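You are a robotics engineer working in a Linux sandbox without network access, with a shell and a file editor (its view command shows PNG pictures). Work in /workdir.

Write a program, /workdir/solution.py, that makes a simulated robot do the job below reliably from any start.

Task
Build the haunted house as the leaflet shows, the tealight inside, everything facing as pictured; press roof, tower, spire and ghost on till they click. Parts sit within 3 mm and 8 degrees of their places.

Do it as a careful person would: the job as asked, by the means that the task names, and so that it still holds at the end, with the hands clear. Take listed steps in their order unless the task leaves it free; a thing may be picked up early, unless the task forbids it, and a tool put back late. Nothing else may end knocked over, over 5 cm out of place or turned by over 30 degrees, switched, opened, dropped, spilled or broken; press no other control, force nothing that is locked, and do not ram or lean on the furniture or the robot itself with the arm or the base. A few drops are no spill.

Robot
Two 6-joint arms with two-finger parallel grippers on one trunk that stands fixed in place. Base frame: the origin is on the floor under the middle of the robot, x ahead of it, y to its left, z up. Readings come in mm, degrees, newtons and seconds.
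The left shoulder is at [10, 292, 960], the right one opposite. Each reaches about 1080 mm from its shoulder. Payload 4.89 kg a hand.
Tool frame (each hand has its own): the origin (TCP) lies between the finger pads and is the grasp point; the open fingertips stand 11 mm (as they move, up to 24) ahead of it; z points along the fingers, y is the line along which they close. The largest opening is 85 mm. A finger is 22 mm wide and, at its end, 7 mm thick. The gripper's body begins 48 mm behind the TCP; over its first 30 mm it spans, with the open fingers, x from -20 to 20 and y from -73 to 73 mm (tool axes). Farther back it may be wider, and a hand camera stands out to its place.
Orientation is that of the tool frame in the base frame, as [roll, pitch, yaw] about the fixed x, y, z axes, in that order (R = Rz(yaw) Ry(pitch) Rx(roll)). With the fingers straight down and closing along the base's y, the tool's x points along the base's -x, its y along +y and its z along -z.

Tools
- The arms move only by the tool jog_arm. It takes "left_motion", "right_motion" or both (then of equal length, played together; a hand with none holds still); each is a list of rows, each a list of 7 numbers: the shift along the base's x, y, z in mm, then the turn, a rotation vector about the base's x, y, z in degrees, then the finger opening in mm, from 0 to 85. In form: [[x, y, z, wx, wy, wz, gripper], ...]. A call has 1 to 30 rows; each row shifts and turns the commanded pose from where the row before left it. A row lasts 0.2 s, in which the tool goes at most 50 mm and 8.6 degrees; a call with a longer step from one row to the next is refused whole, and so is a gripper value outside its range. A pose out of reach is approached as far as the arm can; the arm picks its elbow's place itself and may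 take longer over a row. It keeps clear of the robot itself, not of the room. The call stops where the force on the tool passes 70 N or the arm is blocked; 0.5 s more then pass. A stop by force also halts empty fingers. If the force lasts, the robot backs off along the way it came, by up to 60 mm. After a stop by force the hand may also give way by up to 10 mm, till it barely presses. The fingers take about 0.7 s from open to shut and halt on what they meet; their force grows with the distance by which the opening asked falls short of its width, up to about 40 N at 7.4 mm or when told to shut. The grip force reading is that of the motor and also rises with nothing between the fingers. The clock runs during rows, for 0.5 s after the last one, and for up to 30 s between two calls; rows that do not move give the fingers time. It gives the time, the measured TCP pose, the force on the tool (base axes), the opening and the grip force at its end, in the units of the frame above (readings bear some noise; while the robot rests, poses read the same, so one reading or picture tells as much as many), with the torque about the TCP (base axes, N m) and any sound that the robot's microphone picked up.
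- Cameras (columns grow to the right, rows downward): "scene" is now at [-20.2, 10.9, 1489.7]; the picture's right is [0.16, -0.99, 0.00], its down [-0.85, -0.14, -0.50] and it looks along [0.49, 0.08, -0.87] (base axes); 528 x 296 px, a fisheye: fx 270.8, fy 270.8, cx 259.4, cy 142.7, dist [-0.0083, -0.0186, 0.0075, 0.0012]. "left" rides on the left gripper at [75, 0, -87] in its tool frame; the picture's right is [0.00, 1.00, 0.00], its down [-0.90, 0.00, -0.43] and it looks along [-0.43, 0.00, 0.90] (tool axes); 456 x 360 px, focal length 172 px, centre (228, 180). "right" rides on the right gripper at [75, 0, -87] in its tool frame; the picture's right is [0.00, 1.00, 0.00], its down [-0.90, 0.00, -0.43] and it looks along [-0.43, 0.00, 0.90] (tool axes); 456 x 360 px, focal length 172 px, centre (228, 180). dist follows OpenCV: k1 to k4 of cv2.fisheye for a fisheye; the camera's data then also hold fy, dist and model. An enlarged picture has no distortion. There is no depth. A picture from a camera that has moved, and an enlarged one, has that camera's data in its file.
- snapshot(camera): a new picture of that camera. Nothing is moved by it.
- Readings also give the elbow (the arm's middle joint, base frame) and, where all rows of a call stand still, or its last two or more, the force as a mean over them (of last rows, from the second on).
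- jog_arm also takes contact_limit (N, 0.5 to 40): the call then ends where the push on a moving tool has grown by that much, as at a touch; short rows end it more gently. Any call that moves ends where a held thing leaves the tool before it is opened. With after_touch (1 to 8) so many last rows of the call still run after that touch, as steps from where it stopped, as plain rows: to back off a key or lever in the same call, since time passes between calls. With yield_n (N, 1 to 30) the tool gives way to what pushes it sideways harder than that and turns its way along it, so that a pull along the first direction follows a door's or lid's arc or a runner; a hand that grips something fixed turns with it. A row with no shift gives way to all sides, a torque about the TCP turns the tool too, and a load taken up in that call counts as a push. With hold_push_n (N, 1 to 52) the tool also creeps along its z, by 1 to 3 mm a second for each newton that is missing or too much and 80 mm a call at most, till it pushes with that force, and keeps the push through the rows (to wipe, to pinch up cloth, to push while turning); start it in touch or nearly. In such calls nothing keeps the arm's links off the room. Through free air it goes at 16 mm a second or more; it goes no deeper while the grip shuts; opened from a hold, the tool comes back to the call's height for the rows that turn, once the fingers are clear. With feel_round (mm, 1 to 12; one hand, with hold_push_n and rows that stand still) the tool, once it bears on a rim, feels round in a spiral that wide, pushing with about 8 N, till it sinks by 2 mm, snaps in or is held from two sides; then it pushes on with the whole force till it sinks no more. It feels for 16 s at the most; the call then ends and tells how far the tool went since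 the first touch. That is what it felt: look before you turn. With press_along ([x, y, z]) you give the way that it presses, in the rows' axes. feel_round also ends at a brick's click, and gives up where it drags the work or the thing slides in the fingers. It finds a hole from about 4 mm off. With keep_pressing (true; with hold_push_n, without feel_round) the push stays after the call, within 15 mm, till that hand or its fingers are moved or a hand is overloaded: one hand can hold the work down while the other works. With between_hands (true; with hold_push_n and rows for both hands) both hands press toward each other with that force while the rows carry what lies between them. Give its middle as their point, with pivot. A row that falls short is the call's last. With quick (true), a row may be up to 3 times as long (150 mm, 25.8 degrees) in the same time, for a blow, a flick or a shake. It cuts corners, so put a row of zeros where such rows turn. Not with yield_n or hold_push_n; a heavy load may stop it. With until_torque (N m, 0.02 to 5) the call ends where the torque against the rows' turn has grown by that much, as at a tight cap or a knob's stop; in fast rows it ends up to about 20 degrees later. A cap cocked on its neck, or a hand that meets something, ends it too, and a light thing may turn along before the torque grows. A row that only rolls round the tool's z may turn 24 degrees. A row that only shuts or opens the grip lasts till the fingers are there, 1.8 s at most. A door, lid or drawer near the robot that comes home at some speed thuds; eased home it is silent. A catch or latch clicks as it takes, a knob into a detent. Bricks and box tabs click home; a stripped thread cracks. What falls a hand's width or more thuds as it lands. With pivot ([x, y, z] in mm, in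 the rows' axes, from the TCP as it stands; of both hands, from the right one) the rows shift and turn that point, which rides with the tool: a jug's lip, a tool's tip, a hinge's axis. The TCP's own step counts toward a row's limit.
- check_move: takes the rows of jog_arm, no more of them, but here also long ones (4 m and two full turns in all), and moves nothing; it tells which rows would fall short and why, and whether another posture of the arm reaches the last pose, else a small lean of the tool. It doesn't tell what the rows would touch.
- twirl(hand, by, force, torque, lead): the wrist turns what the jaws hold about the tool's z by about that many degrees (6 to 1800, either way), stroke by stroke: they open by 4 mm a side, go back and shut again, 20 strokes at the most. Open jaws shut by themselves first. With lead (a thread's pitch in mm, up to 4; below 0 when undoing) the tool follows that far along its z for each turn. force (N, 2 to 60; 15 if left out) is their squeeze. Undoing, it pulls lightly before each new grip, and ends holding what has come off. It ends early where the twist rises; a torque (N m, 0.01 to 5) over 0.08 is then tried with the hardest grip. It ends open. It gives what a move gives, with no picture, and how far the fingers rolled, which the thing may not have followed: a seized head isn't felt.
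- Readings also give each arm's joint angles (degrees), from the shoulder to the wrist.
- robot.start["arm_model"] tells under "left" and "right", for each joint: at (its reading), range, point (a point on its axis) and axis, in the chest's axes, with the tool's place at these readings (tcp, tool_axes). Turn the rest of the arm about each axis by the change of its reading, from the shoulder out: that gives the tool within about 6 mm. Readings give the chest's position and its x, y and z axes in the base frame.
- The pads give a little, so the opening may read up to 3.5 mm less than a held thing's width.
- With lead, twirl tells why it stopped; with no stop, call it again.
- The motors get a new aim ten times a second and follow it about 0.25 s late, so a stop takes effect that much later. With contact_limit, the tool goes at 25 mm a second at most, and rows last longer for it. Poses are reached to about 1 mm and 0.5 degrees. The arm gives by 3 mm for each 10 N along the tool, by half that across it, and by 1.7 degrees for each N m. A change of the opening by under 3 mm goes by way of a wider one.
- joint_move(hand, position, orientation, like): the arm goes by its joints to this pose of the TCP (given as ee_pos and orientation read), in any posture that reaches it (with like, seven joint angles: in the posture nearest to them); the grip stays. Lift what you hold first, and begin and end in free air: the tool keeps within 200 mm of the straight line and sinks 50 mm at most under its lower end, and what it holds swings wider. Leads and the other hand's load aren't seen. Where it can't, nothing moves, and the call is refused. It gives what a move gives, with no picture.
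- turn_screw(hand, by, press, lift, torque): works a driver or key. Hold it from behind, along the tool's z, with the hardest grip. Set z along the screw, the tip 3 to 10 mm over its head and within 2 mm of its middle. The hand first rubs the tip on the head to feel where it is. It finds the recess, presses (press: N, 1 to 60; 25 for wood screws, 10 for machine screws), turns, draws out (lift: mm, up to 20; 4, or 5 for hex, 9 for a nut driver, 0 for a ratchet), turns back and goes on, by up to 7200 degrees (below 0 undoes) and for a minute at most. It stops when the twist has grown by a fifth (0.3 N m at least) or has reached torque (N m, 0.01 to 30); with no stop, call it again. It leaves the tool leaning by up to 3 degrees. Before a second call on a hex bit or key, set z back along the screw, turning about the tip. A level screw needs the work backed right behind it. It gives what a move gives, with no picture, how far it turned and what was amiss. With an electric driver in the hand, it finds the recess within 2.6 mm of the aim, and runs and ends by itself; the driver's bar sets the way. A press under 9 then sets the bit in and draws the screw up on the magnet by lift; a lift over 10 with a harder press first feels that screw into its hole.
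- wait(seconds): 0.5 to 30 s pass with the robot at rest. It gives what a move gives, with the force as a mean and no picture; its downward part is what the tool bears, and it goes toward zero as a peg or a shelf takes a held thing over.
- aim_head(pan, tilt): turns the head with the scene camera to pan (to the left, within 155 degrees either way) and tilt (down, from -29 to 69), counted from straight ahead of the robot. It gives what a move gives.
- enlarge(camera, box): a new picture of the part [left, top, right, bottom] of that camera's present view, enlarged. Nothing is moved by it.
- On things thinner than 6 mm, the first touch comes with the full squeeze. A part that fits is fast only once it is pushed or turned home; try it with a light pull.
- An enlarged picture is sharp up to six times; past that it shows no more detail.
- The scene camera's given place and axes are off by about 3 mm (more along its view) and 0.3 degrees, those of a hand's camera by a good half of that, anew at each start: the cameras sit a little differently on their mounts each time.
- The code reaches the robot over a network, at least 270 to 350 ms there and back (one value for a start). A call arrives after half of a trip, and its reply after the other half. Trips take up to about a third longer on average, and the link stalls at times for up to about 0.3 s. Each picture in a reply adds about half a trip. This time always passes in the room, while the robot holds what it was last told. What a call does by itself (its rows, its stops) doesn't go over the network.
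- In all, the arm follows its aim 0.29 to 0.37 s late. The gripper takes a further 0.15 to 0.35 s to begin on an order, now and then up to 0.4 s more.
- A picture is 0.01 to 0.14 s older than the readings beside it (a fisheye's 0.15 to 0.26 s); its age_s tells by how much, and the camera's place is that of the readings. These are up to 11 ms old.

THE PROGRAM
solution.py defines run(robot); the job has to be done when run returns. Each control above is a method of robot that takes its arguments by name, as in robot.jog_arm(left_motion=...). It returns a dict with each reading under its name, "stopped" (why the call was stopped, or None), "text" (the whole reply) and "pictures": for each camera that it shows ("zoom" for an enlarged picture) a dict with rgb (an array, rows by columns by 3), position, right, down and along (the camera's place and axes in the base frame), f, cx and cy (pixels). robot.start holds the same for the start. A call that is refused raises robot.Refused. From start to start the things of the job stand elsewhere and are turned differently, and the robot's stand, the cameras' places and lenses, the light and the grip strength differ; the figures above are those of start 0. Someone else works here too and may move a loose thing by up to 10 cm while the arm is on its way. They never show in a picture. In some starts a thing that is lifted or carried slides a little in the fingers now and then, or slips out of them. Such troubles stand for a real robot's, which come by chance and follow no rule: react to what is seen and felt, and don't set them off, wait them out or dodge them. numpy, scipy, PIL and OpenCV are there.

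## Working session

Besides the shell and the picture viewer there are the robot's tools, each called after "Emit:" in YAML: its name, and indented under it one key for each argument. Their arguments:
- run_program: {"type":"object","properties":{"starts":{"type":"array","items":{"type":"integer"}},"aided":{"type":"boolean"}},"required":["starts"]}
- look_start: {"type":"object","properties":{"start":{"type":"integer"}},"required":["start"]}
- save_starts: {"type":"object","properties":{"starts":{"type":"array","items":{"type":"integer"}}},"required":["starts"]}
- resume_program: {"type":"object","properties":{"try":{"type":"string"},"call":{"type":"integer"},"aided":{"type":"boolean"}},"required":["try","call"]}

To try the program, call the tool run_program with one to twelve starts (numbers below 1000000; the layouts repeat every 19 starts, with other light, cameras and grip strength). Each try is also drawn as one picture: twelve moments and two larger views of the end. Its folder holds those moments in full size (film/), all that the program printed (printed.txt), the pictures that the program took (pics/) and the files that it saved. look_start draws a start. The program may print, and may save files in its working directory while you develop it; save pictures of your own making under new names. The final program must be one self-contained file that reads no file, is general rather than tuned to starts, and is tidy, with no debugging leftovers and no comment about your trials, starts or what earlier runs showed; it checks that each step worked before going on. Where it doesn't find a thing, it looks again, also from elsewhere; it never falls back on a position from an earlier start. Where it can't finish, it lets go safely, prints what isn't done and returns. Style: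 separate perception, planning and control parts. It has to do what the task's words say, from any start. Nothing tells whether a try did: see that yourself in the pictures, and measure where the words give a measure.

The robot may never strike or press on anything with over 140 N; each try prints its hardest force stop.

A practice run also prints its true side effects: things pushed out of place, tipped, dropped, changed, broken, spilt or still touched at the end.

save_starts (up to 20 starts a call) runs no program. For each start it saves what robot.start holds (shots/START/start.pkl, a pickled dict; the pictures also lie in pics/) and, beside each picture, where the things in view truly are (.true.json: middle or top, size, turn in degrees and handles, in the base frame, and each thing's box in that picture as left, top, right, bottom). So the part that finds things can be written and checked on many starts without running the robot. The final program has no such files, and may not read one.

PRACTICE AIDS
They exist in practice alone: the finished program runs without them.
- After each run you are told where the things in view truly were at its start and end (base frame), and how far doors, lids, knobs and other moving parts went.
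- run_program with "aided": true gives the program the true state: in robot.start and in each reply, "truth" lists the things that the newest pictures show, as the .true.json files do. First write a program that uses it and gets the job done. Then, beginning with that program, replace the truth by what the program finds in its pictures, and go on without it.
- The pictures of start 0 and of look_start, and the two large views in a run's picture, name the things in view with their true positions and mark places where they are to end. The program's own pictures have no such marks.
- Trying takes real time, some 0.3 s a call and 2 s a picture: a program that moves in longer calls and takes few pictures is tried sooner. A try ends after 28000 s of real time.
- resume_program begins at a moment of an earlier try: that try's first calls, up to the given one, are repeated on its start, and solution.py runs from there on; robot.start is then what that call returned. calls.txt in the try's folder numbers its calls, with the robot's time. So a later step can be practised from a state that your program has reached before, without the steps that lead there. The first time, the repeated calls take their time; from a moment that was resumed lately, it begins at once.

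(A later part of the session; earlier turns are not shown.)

View /workdir/runs/003_start1/film.png

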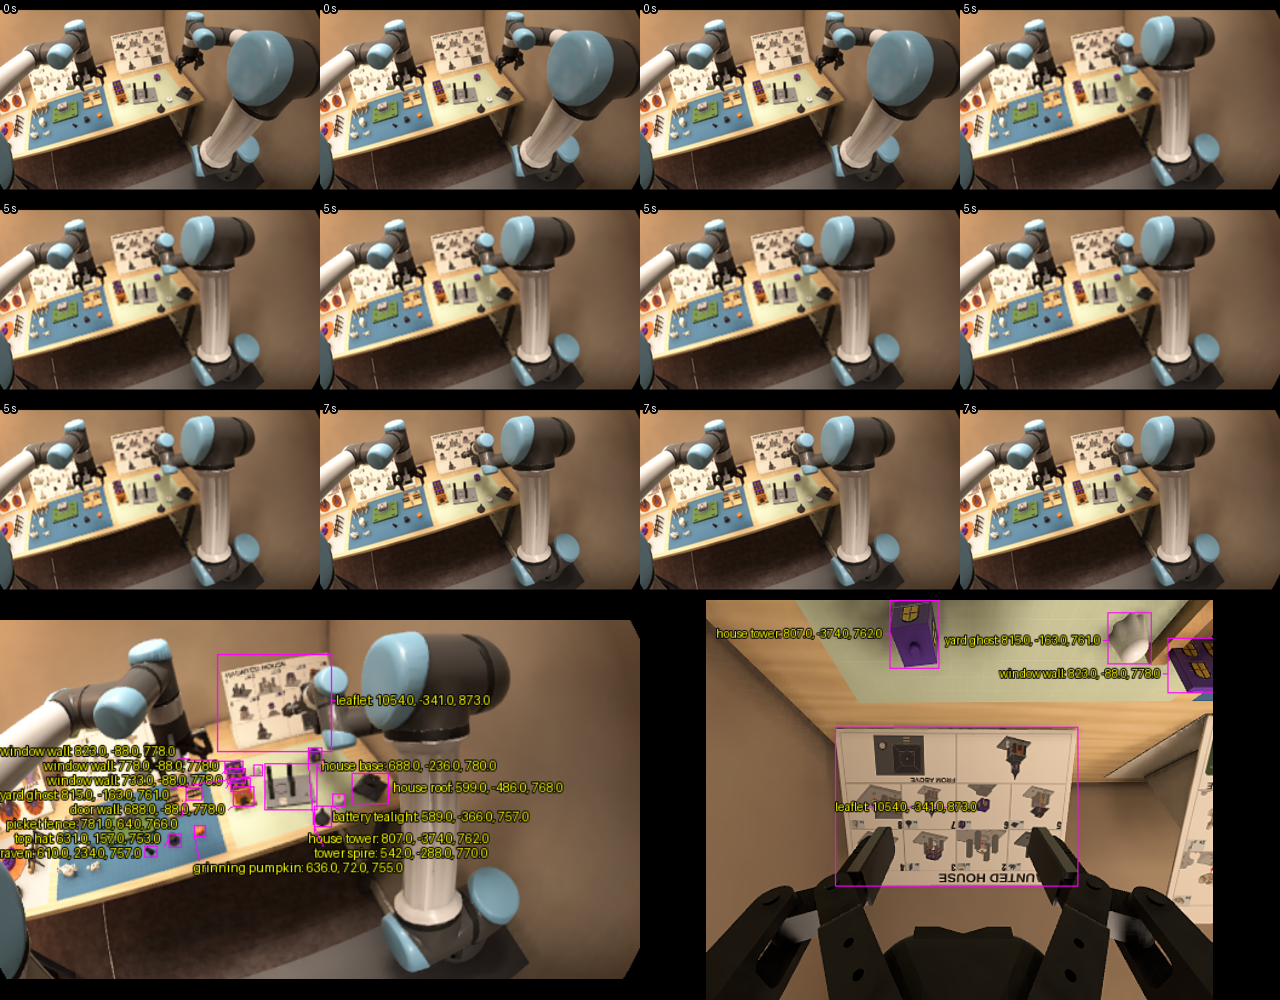

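```bash
cd /workdir; python3 -c "
from PIL import Image
d='runs/003_start1/pics/'
W=Image.new('RGB',(528*3,528))
for i,n in enumerate(['001','002','003']):
    W.paste(Image.open(d+n+'_zoom.png'),(i*528,0))
W.save('pics/m.png')
W=Image.new('RGB',(912,720))
for i,n in enumerate(['007','009','010','011']):
    W.paste(Image.open(d+n+'_zoom.png'),((i%2)*456,(i//2)*360))
W.rotate(180).save('pics/m2.png')
"
```

```text
(no output)
```

View /workdir/pics/m.png

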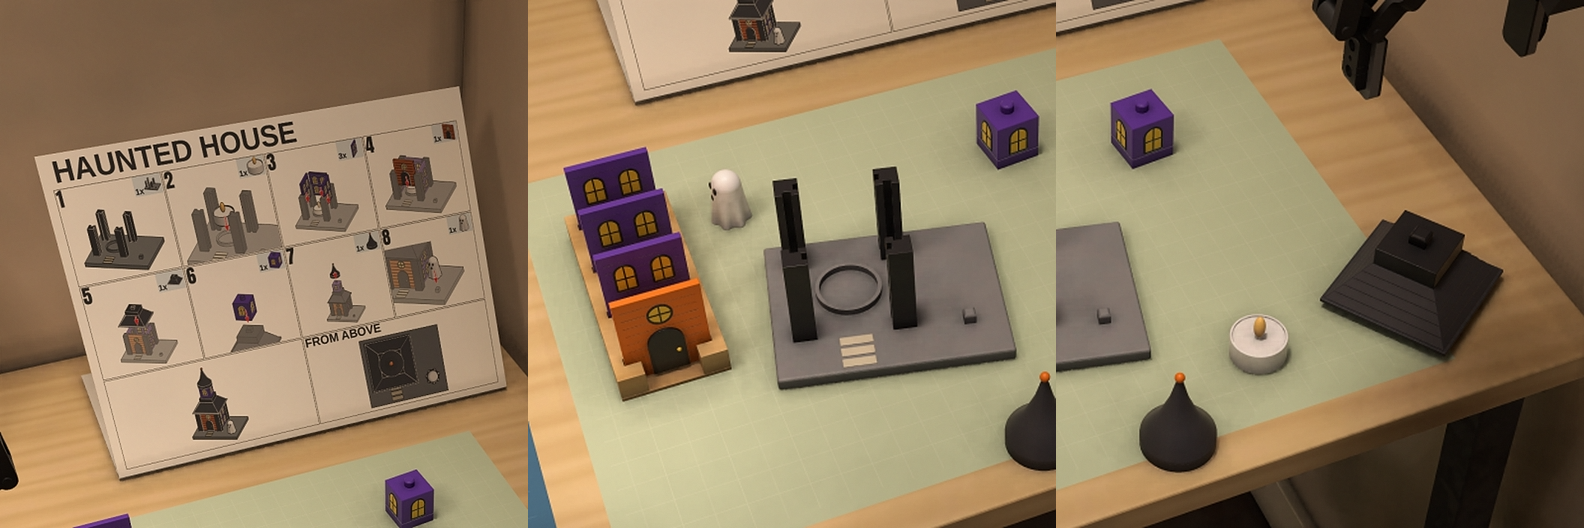

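View /workdir/pics/m2.png

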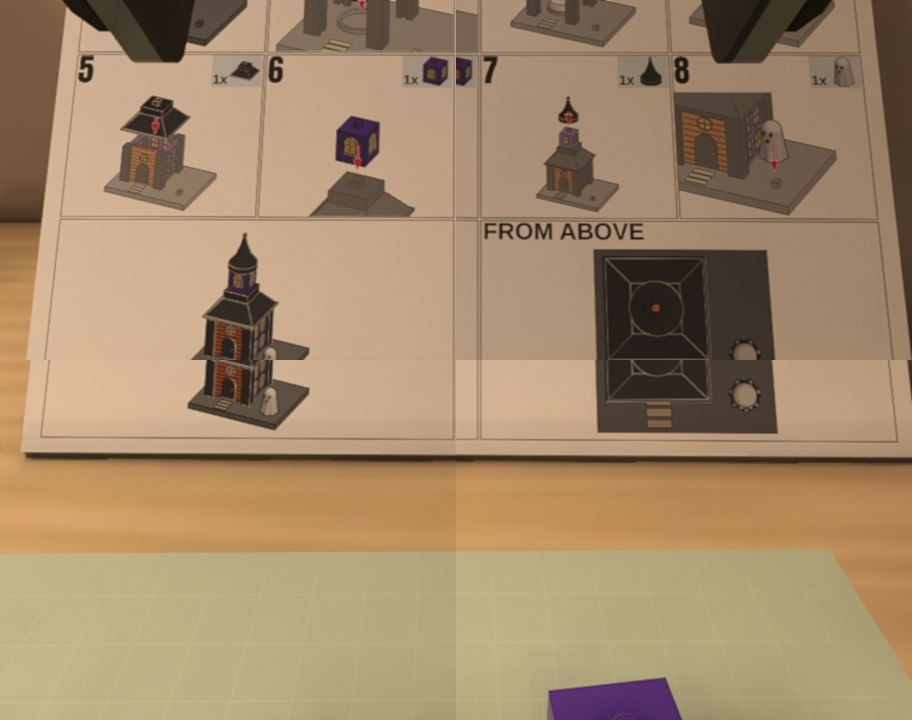

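```bash
cd /workdir; mkdir -p dev; cat > dev/head.py <<'EOF'
import numpy as np, time
from scipy.spatial.transform import Rotation as Rot
D = Rot.from_euler('xyz',[180,0,180],degrees=True)
CAMP=np.array([75,0,-87.]); CAMR=np.array([[0,1,0],[-.9028,0,-.4302],[-.4302,0,.9028]])
def pose(r, h):
    return np.array(r[h+'_ee_pos']), Rot.from_euler('xyz', r[h+'_orientation'], degrees=True)

def move(robot, r, h, p, R, g=85):
    p0,R0 = pose(r,h)
    d = np.array(p)-p0; w = (R*R0.inv()).as_rotvec(degrees=True)
    n = int(max(1,np.ceil(np.linalg.norm(d)/45), np.ceil(np.linalg.norm(w)/8)))
    rows=[list(d/n)+list(w/n)+[g]]*n+[[0]*6+[g]]
    for i in range(0,n+1,30):
        r = robot.jog_arm(**{h+'_motion':rows[i:i+30]})
    print('move',np.round(p,1),r[h+'_ee_pos'],r[h+'_orientation'],r['stopped'])
    return r
def zoom(robot,r,h,X,size):
    p,R=pose(r,h)
    c=CAMR@(R.inv().apply(np.array(X)-p)-CAMP)
    u=228+172*c[0]/c[2]; v=180+172*c[1]/c[2]
    w=max(38,172*size/c[2]/2*456/360); hh=w*360/456
    u=np.clip(u,w,456-w); v=np.clip(v,hh,360-hh)
    return robot.enlarge(camera=h,box=[int(u-w),int(v-hh),int(u+w),int(v+hh)])
def look_pose(X,dist,yaw,pitch,up=20):
    """tool turned by yaw, pitched; X lies 'up' degrees above the camera's axis"""
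    R=Rot.from_euler('z',yaw,degrees=True)*Rot.from_euler('y',-pitch,degrees=True)*D
    d=CAMR.T@np.array([0,-np.sin(np.radians(up)),np.cos(np.radians(up))])
    cam=np.array(X)-R.apply(d)*dist
    return cam-R.apply(CAMP),R
EOF
cat dev/head.py > solution.py; cat >> solution.py <<'EOF'
def run(robot):
    r = robot.start
    R = Rot.from_euler('y',-50,degrees=True)*D
    r = move(robot,r,'right',[860,-341,1040],R)
    robot.snapshot(camera='right')
    for z,x in ((940,1078),(875,1055)):
        for y in (-212,-298,-384,-470):
            zoom(robot,r,'right',[x,y,z],80)
    r = move(robot,r,'right',[900,-341,960],R)
    robot.snapshot(camera='right')
    for y in (-255,-427):
        zoom(robot,r,'right',[1028,y,798],90)
    zoom(robot,r,'right',[1055,-470,875],75)
    zoom(robot,r,'right',[1055,-298,875],75)
EOF
```

```text
(no output)
```

Emit:
run_program:
  starts: [1]
  aided: true

```text
start 1: the program ran to its end; ended at 11 s after 16 calls; force stops 0; side effects: none; picture: runs/004_start1/film.png
truly, at the start (base frame, mm): house base middle [688.0, -236.0, 780.0], turned -102.0 degrees; door wall middle [688.0, -88.0, 778.0], turned -90.0 degrees; window wall middle [733.0, -88.0, 778.0], turned -90.0 degrees; window wall middle [778.0, -88.0, 778.0], turned -90.0 degrees; window wall middle [823.0, -88.0, 778.0], turned -90.0 degrees; battery tealight middle [589.0, -366.0, 757.0], turned 7.0 degrees; house roof middle [599.0, -486.0, 768.0], turned 34.0 degrees; house tower middle [807.0, -374.0, 762.0], turned 96.0 degrees; tower spire middle [542.0, -288.0, 770.0], turned -62.0 degrees; yard ghost middle [815.0, -163.0, 761.0], turned -174.0 degrees; grinning pumpkin middle [636.0, 72.0, 755.0], turned -76.0 degrees; top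 hat middle [631.0, 157.0, 753.0], turned -90.0 degrees; toy candle middle [738.0, 102.0, 770.0], turned -90.0 degrees; raven middle [610.0, 234.0, 757.0], turned -102.0 degrees; picket fence middle [781.0, 64.0, 766.0], turned -90.0 degrees; picket fence middle [781.0, 140.0, 766.0], turned -90.0 degrees
truly, at the end (base frame, mm): house base middle [688.0, -236.0, 780.0], turned -102.0 degrees; door wall middle [688.0, -88.0, 778.0], turned -90.0 degrees; window wall middle [733.0, -88.0, 778.0], turned -90.0 degrees; window wall middle [778.0, -88.0, 778.0], turned -90.0 degrees; window wall middle [823.0, -88.0, 778.0], turned -90.0 degrees; battery tealight middle [589.0, -366.0, 757.0], turned 7.0 degrees; house roof middle [599.0, -486.0, 768.0], turned 34.0 degrees; house tower middle [807.0, -374.0, 762.0], turned 96.0 degrees; tower spire middle [542.0, -288.0, 770.0], turned -62.0 degrees; yard ghost middle [815.0, -163.0, 761.0], turned -174.0 degrees; leaflet middle [1054.0, -341.0, 873.0], turned -91.0 degrees; grinning pumpkin middle [636.0, 72.0, 755.0], turned -76.0 degrees; top hat middle [631.0, 157.0, 753.0], turned -90.0 degrees; toy candle middle [738.0, 102.0, 770.0], turned -90.0 degrees; raven middle [610.0, 234.0, 757.0], turned -102.0 degrees; picket fence middle [781.0, 64.0, 766.0], turned -90.0 degrees
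move [ 860 -341 1040] [858.7, -343.4, 1041.6] [179.7, 49.8, 179.6] None
move [ 900 -341  960] [902.1, -341.4, 957.8] [-180.0, 50.3, -179.7] None
```

```bash
cd /workdir; cat > dev/mont.py <<'EOF'
import sys,glob
from PIL import Image, ImageDraw
def mont(files,cols,out,rot=0,scale=1):
    ims=[Image.open(f).convert('RGB').rotate(rot) for f in files]
    w=int(max(i.width for i in ims)*scale); h=int(max(i.height for i in ims)*scale)
    rows=(len(ims)+cols-1)//cols
    W=Image.new('RGB',(w*cols,h*rows))
    for i,im in enumerate(ims):
        im=im.resize((int(im.width*scale),int(im.height*scale)),Image.LANCZOS)
        ImageDraw.Draw(im).text((2,2),files[i].split('/')[-1][:-4],fill=(0,255,255))
        W.paste(im,((i%cols)*w,(i//cols)*h))
    W.save(out)
if __name__=='__main__':
    mont(sys.argv[4:],int(sys.argv[1]),'/workdir/pics/m.png',int(sys.argv[2]),float(sys.argv[3]))
EOF
python3 dev/mont.py 4 180 1 runs/004_start1/pics/*zoom.png
```

```text
(no output)
```

View /workdir/pics/m.png

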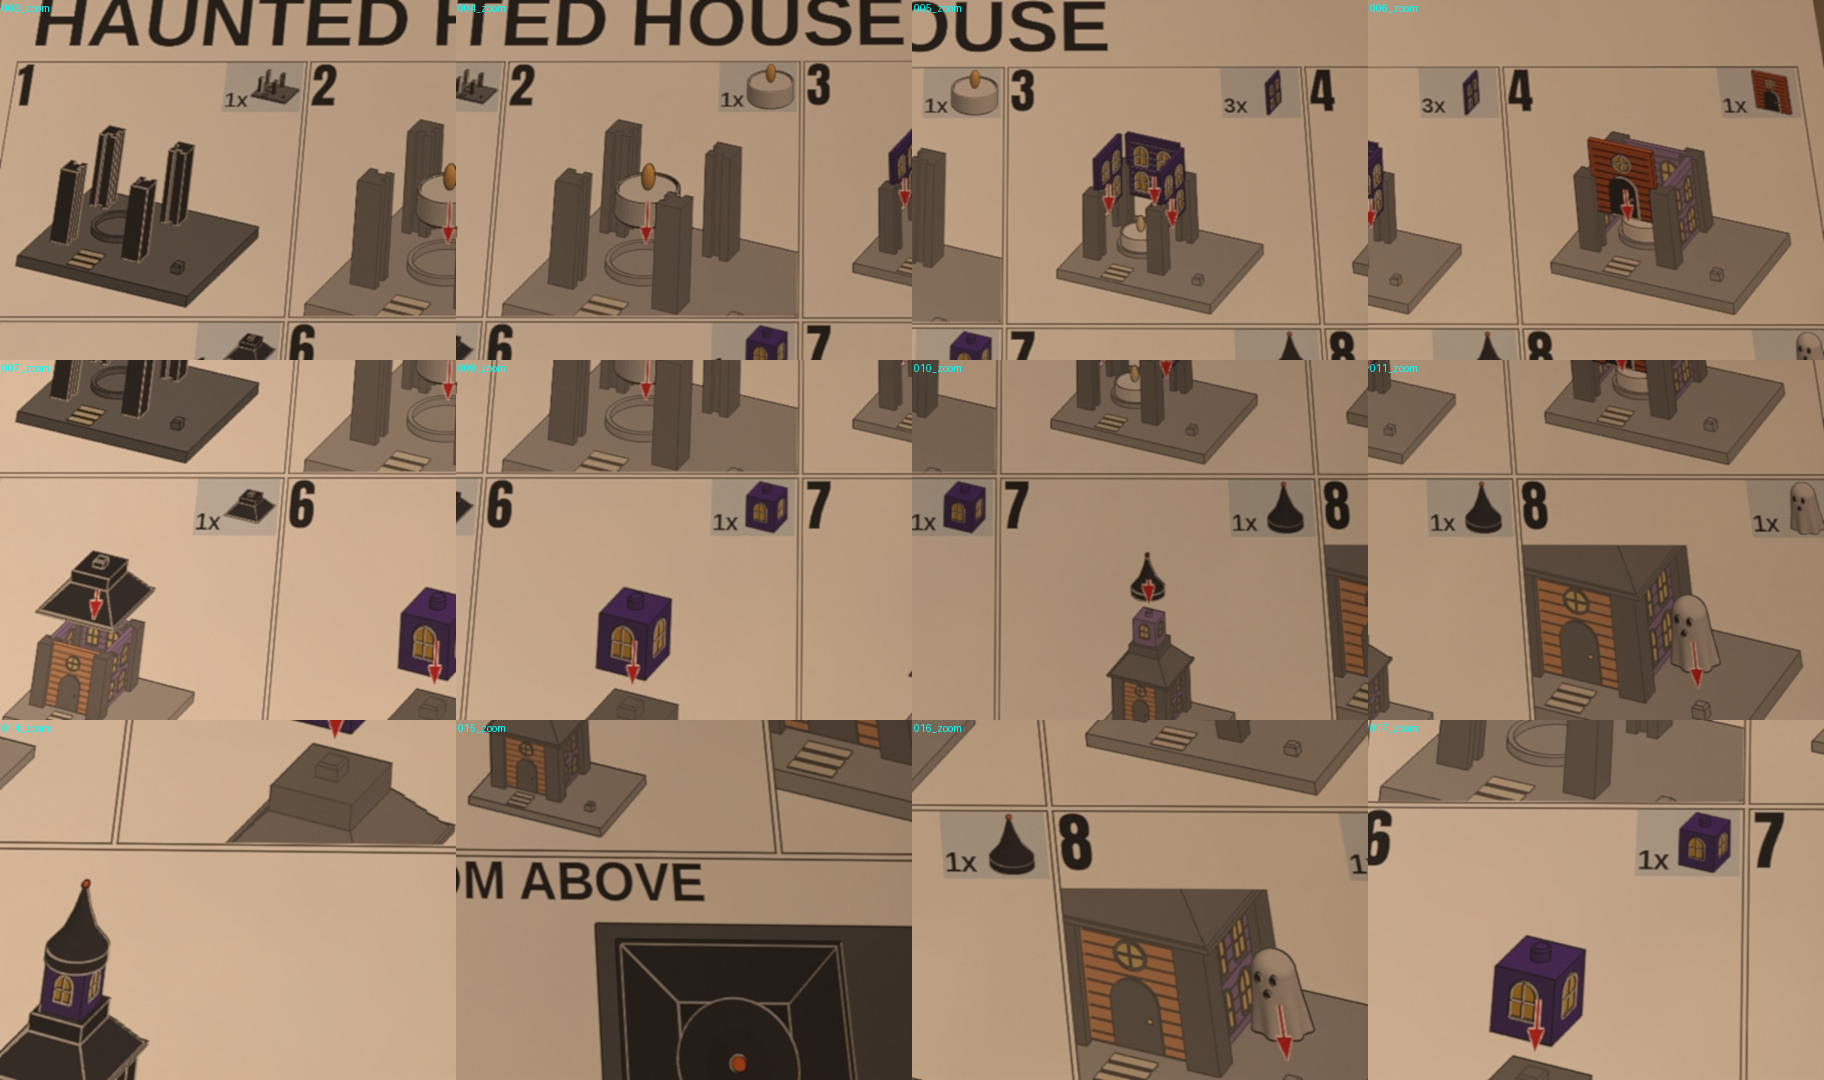

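```bash
cd /workdir; cat dev/head.py > solution.py; cat >> solution.py <<'EOF'
def run(robot):
    r = robot.start
    r = move(robot,r,'left',[450,350,1080],D)
    T={'base':([688,-236,770],170),'door':([688,-88,778],100),'win':([800,-88,778],120),'tea':([589,-366,757],55),'roof':([599,-486,768],130),'tower':([807,-374,762],70),'spire':([542,-288,770],75),'ghost':([815,-163,761],55)}
    for p,yaw in (([620,-200,900],0),([720,-380,900],0),([780,-200,900],90),([700,-330,900],150),([800,-160,900],165),([680,-330,900],75),([600,-400,900],0),([680,-250,900],-70)):
        R=Rot.from_euler('z',yaw,degrees=True)*D
        r=move(robot,r,'right',p,R)
        robot.snapshot(camera='right')
        P,R=pose(r,'right')
        for n,(X,s) in T.items():
            c=CAMR@(R.inv().apply(np.array(X)-P)-CAMP)
            u=228+172*c[0]/c[2]; v=180+172*c[1]/c[2]
            if c[2]>0 and 30<u<426 and 25<v<215 and c[2]<290:
                z=zoom(robot,r,'right',X,s)
                print(n,z['text'])
EOF
```

```text
(no output)
```

Emit:
run_program:
  starts: [1]
  aided: true

```text
start 1: the program ran to its end; ended at 43 s after 49 calls; force stops 0; side effects: none; picture: runs/005_start1/film.png
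truly, at the start (base frame, mm): house base middle [688.0, -236.0, 780.0], turned -102.0 degrees; door wall middle [688.0, -88.0, 778.0], turned -90.0 degrees; window wall middle [733.0, -88.0, 778.0], turned -90.0 degrees; window wall middle [778.0, -88.0, 778.0], turned -90.0 degrees; window wall middle [823.0, -88.0, 778.0], turned -90.0 degrees; battery tealight middle [589.0, -366.0, 757.0], turned 7.0 degrees; house roof middle [599.0, -486.0, 768.0], turned 34.0 degrees; house tower middle [807.0, -374.0, 762.0], turned 96.0 degrees; tower spire middle [542.0, -288.0, 770.0], turned -62.0 degrees; yard ghost middle [815.0, -163.0, 761.0], turned -174.0 degrees; grinning pumpkin middle [636.0, 72.0, 755.0], turned -76.0 degrees; top hat middle [631.0, 157.0, 753.0], turned -90.0 degrees; toy candle middle [738.0, 102.0, 770.0], turned -90.0 degrees; raven middle [610.0, 234.0, 757.0], turned -102.0 degrees; picket fence middle [781.0, 64.0, 766.0], turned -90.0 degrees; picket fence middle [781.0, 140.0, 766.0], turned -90.0 degrees
truly, at the end (base frame, mm): house base middle [688.0, -236.0, 780.0], turned -102.0 degrees; door wall middle [688.0, -88.0, 778.0], turned -90.0 degrees; window wall middle [733.0, -88.0, 778.0], turned -90.0 degrees; window wall middle [778.0, -88.0, 778.0], turned -90.0 degrees; window wall middle [823.0, -88.0, 778.0], turned -90.0 degrees; battery tealight middle [589.0, -366.0, 757.0], turned 7.0 degrees; house roof middle [599.0, -486.0, 768.0], turned 34.0 degrees; house tower middle [807.0, -374.0, 762.0], turned 96.0 degrees; tower spire middle [542.0, -288.0, 770.0], turned -62.0 degrees; yard ghost middle [815.0, -163.0, 761.0], turned -174.0 degrees; picket fence middle [781.0, 64.0, 766.0], turned -90.0 degrees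; grinning pumpkin middle [636.0, 72.0, 755.0], turned -76.0 degrees; grave cross middle [836.0, 64.0, 779.0], turned -90.0 degrees; raven middle [610.0, 234.0, 757.0], turned -102.0 degrees; toy candle middle [738.0, 102.0, 770.0], turned -90.0 degrees; leaflet middle [1054.0, -341.0, 873.0], turned -91.0 degrees
move [ 450  350 1080] [449.1, 347.4, 1080.8] [-179.9, 0.0, -180.0] None
move [ 620 -200  900] [623.3, -195.5, 900.1] [180.0, -0.1, -179.9] None
base 3.14 times; it has an f, cx and cy of its own
door 5.22 times; it has an f, cx and cy of its own
tea 6.00 times; it has an f, cx and cy of its own
spire 5.37 times; it has an f, cx and cy of its own
move [ 720 -380  900] [717.2, -383.5, 903.2] [179.9, -0.1, -180.0] None
base 2.70 times; it has an f, cx and cy of its own
win 4.52 times; it has an f, cx and cy of its own
tea 6.00 times; it has an f, cx and cy of its own
roof 2.94 times; it has an f, cx and cy of its own
tower 6.00 times; it has an f, cx and cy of its own
move [ 780 -200  900] [778.1, -201.2, 895.6] [179.9, 0.3, -90.3] None
base 2.57 times; it has an f, cx and cy of its own
ghost 6.00 times; it has an f, cx and cy of its own
move [ 700 -330  900] [699.6, -328.9, 901.4] [-179.7, 0.1, -29.9] None
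base 3.12 times; it has an f, cx and cy of its own
win 4.15 times; it has an f, cx and cy of its own
tea 6.00 times; it has an f, cx and cy of its own
roof 3.77 times; it has an f, cx and cy of its own
tower 5.56 times; it has an f, cx and cy of its own
ghost 6.00 times; it has an f, cx and cy of its own
move [ 800 -160  900] [798.7, -159.9, 895.4] [-180.0, 0.1, -15.0] None
win 3.91 times; it has an f, cx and cy of its own
tower 6.00 times; it has an f, cx and cy of its own
ghost 6.00 times; it has an f, cx and cy of its own
move [ 680 -330  900] [681.4, -331.9, 906.9] [-179.9, -0.4, -104.7] None
tea 6.00 times; it has an f, cx and cy of its own
tower 6.00 times; it has an f, cx and cy of its own
spire 6.00 times; it has an f, cx and cy of its own
move [ 600 -400  900] [601.0, -400.2, 896.7] [179.8, 0.3, 179.8] None
base 3.21 times; it has an f, cx and cy of its own
tea 6.00 times; it has an f, cx and cy of its own
roof 3.62 times; it has an f, cx and cy of its own
spire 5.54 times; it has an f, cx and cy of its own
move [ 680 -250  900] [680.7, -250.7, 899.0] [-179.8, -0.1, 110.0] None
base 2.75 times; it has an f, cx and cy of its own
win 2.98 times; it has an f, cx and cy of its own
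tea 6.00 times; it has an f, cx and cy of its own
spire 6.00 times; it has an f, cx and cy of its own
ghost 6.00 times; it has an f, cx and cy of its own
```

```bash
cd /workdir; F=$(ls runs/005_start1/pics/*zoom.png); python3 dev/mont.py 4 180 1 $(echo $F | cut -d' ' -f1-16); cp pics/m.png pics/m2.png;  python3 dev/mont.py 4 180 1 $(echo $F | cut -d' ' -f17-32)
```

```text
(no output)
```

View /workdir/pics/m2.png

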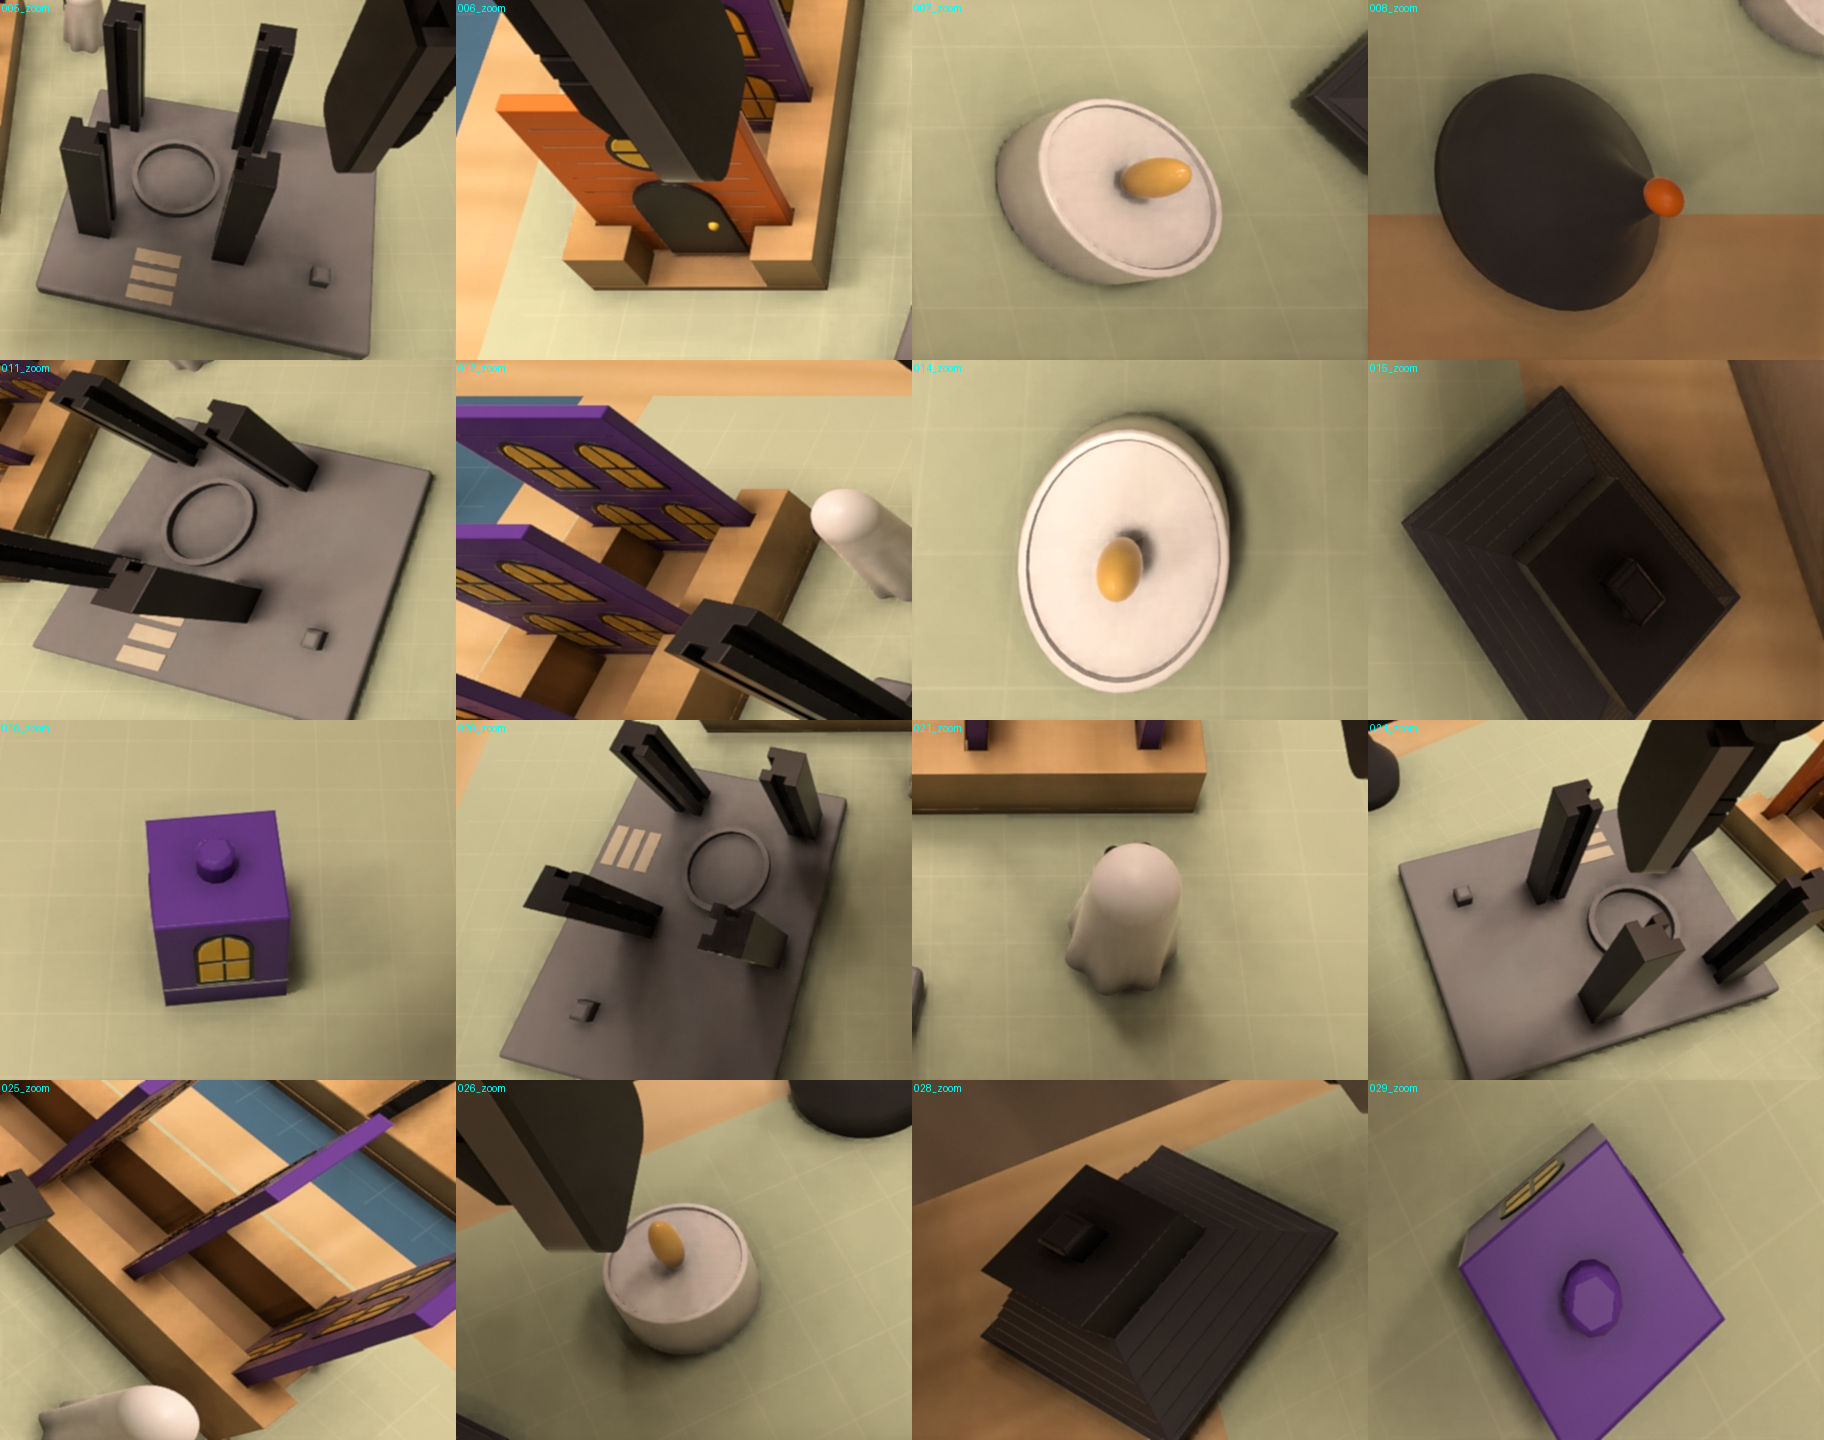

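View /workdir/pics/m.png

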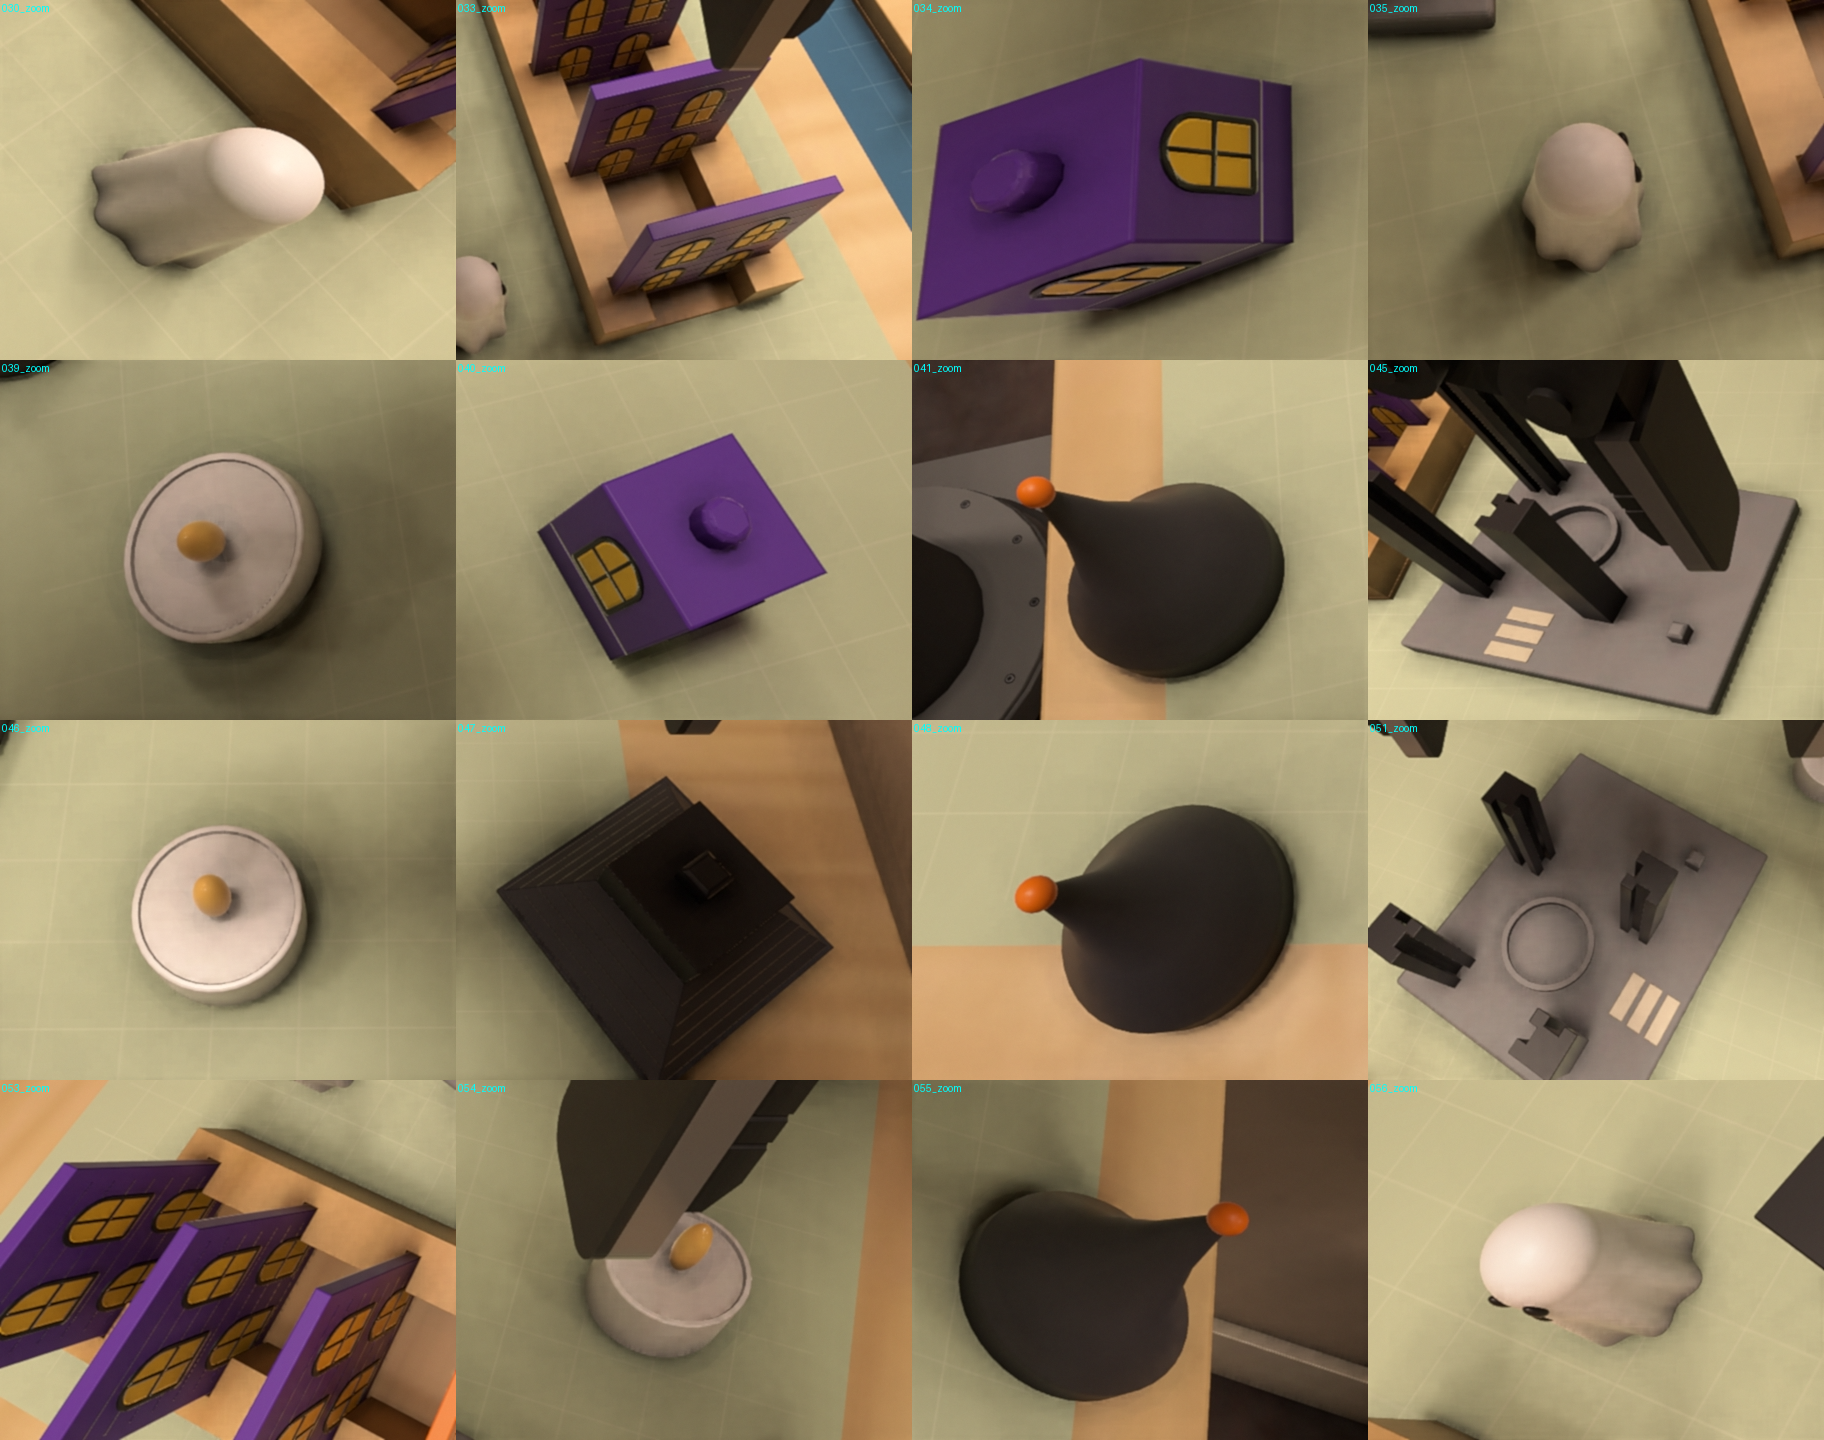

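```bash
cd /workdir; cat > dev/util.py <<'EOF'
import json,numpy as np,cv2,glob
from PIL import Image
def load(path):
    if path.endswith('.png'): path=path[:-4]
    d=json.load(open(path+'.json'))
    d['rgb']=np.array(Image.open(path+'.png').convert('RGB'))
    for k in ('position','right','down','along'): d[k]=np.array(d[k],float)
    return d
def proj(p,X):
    R=np.array([p['right'],p['down'],p['along']])
    c=(np.asarray(X,float)-p['position'])@R.T
    return np.stack([p['cx']+p['f']*c[...,0]/c[...,2],p['cy']+p['f']*c[...,1]/c[...,2]],-1)
def rect(p,o,ax,ay,rx,ry,s=5,grid=10):
    xs=np.arange(rx[0],rx[1],1/s); ys=np.arange(ry[1],ry[0],-1/s)
    X=np.array(o)+xs[None,:,None]*np.array(ax)+ys[:,None,None]*np.array(ay)
    uv=(proj(p,X)-0.5).astype(np.float32)
    im=cv2.remap(p['rgb'],uv[...,0],uv[...,1],cv2.INTER_CUBIC)
    im=(255*(im/255.)**0.6).astype(np.uint8)
    ov=im.copy()
    for x in range(int(np.ceil(rx[0]/grid))*grid,int(rx[1]),grid):
        u=int(round((x-rx[0])*s)); cv2.line(ov,(u,0),(u,im.shape[0]),(0,255,255),1); cv2.putText(im,str(x),(u+1,10),0,0.35,(255,255,0))
    for y in range(int(np.ceil(ry[0]/grid))*grid,int(ry[1]),grid):
        v=int(round((ry[1]-y)*s)); cv2.line(ov,(0,v),(im.shape[1],v),(0,255,255),1); cv2.putText(im,str(y),(0,v-1),0,0.35,(255,255,0))
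    return cv2.addWeighted(im,0.75,ov,0.25,0)
def axes(yaw):
    a=np.radians(yaw); return np.array([np.cos(a),np.sin(a),0]),np.array([-np.sin(a),np.cos(a),0])
def tile(ims,cols,out='/workdir/pics/m.png'):
    w=max(i.shape[1] for i in ims); h=max(i.shape[0] for i in ims); rows=(len(ims)+cols-1)//cols
    W=np.zeros((h*rows,w*cols,3),np.uint8)
    for k,i in enumerate(ims): W[(k//cols)*h:(k//cols)*h+i.shape[0],(k%cols)*w:(k%cols)*w+i.shape[1]]=i
    Image.fromarray(W).save(out)
EOF
cat > dev/m1.py <<'EOF'
import sys; sys.path.insert(0,'/workdir/dev')
from util import *
d='runs/005_start1/pics/'
ax,ay=axes(-102)
ims=[]
for n in ('005','051'):
    p=load(d+n+'_zoom')
    ims.append(rect(p,[688,-236,748],ax,ay,(-85,85),(-68,68)))
    ims.append(rect(p,[688,-236,820],ax,ay,(-80,25),(-40,62),s=6.6))
tile(ims,2)
EOF
python3 dev/m1.py
```

```text
(no output)
```

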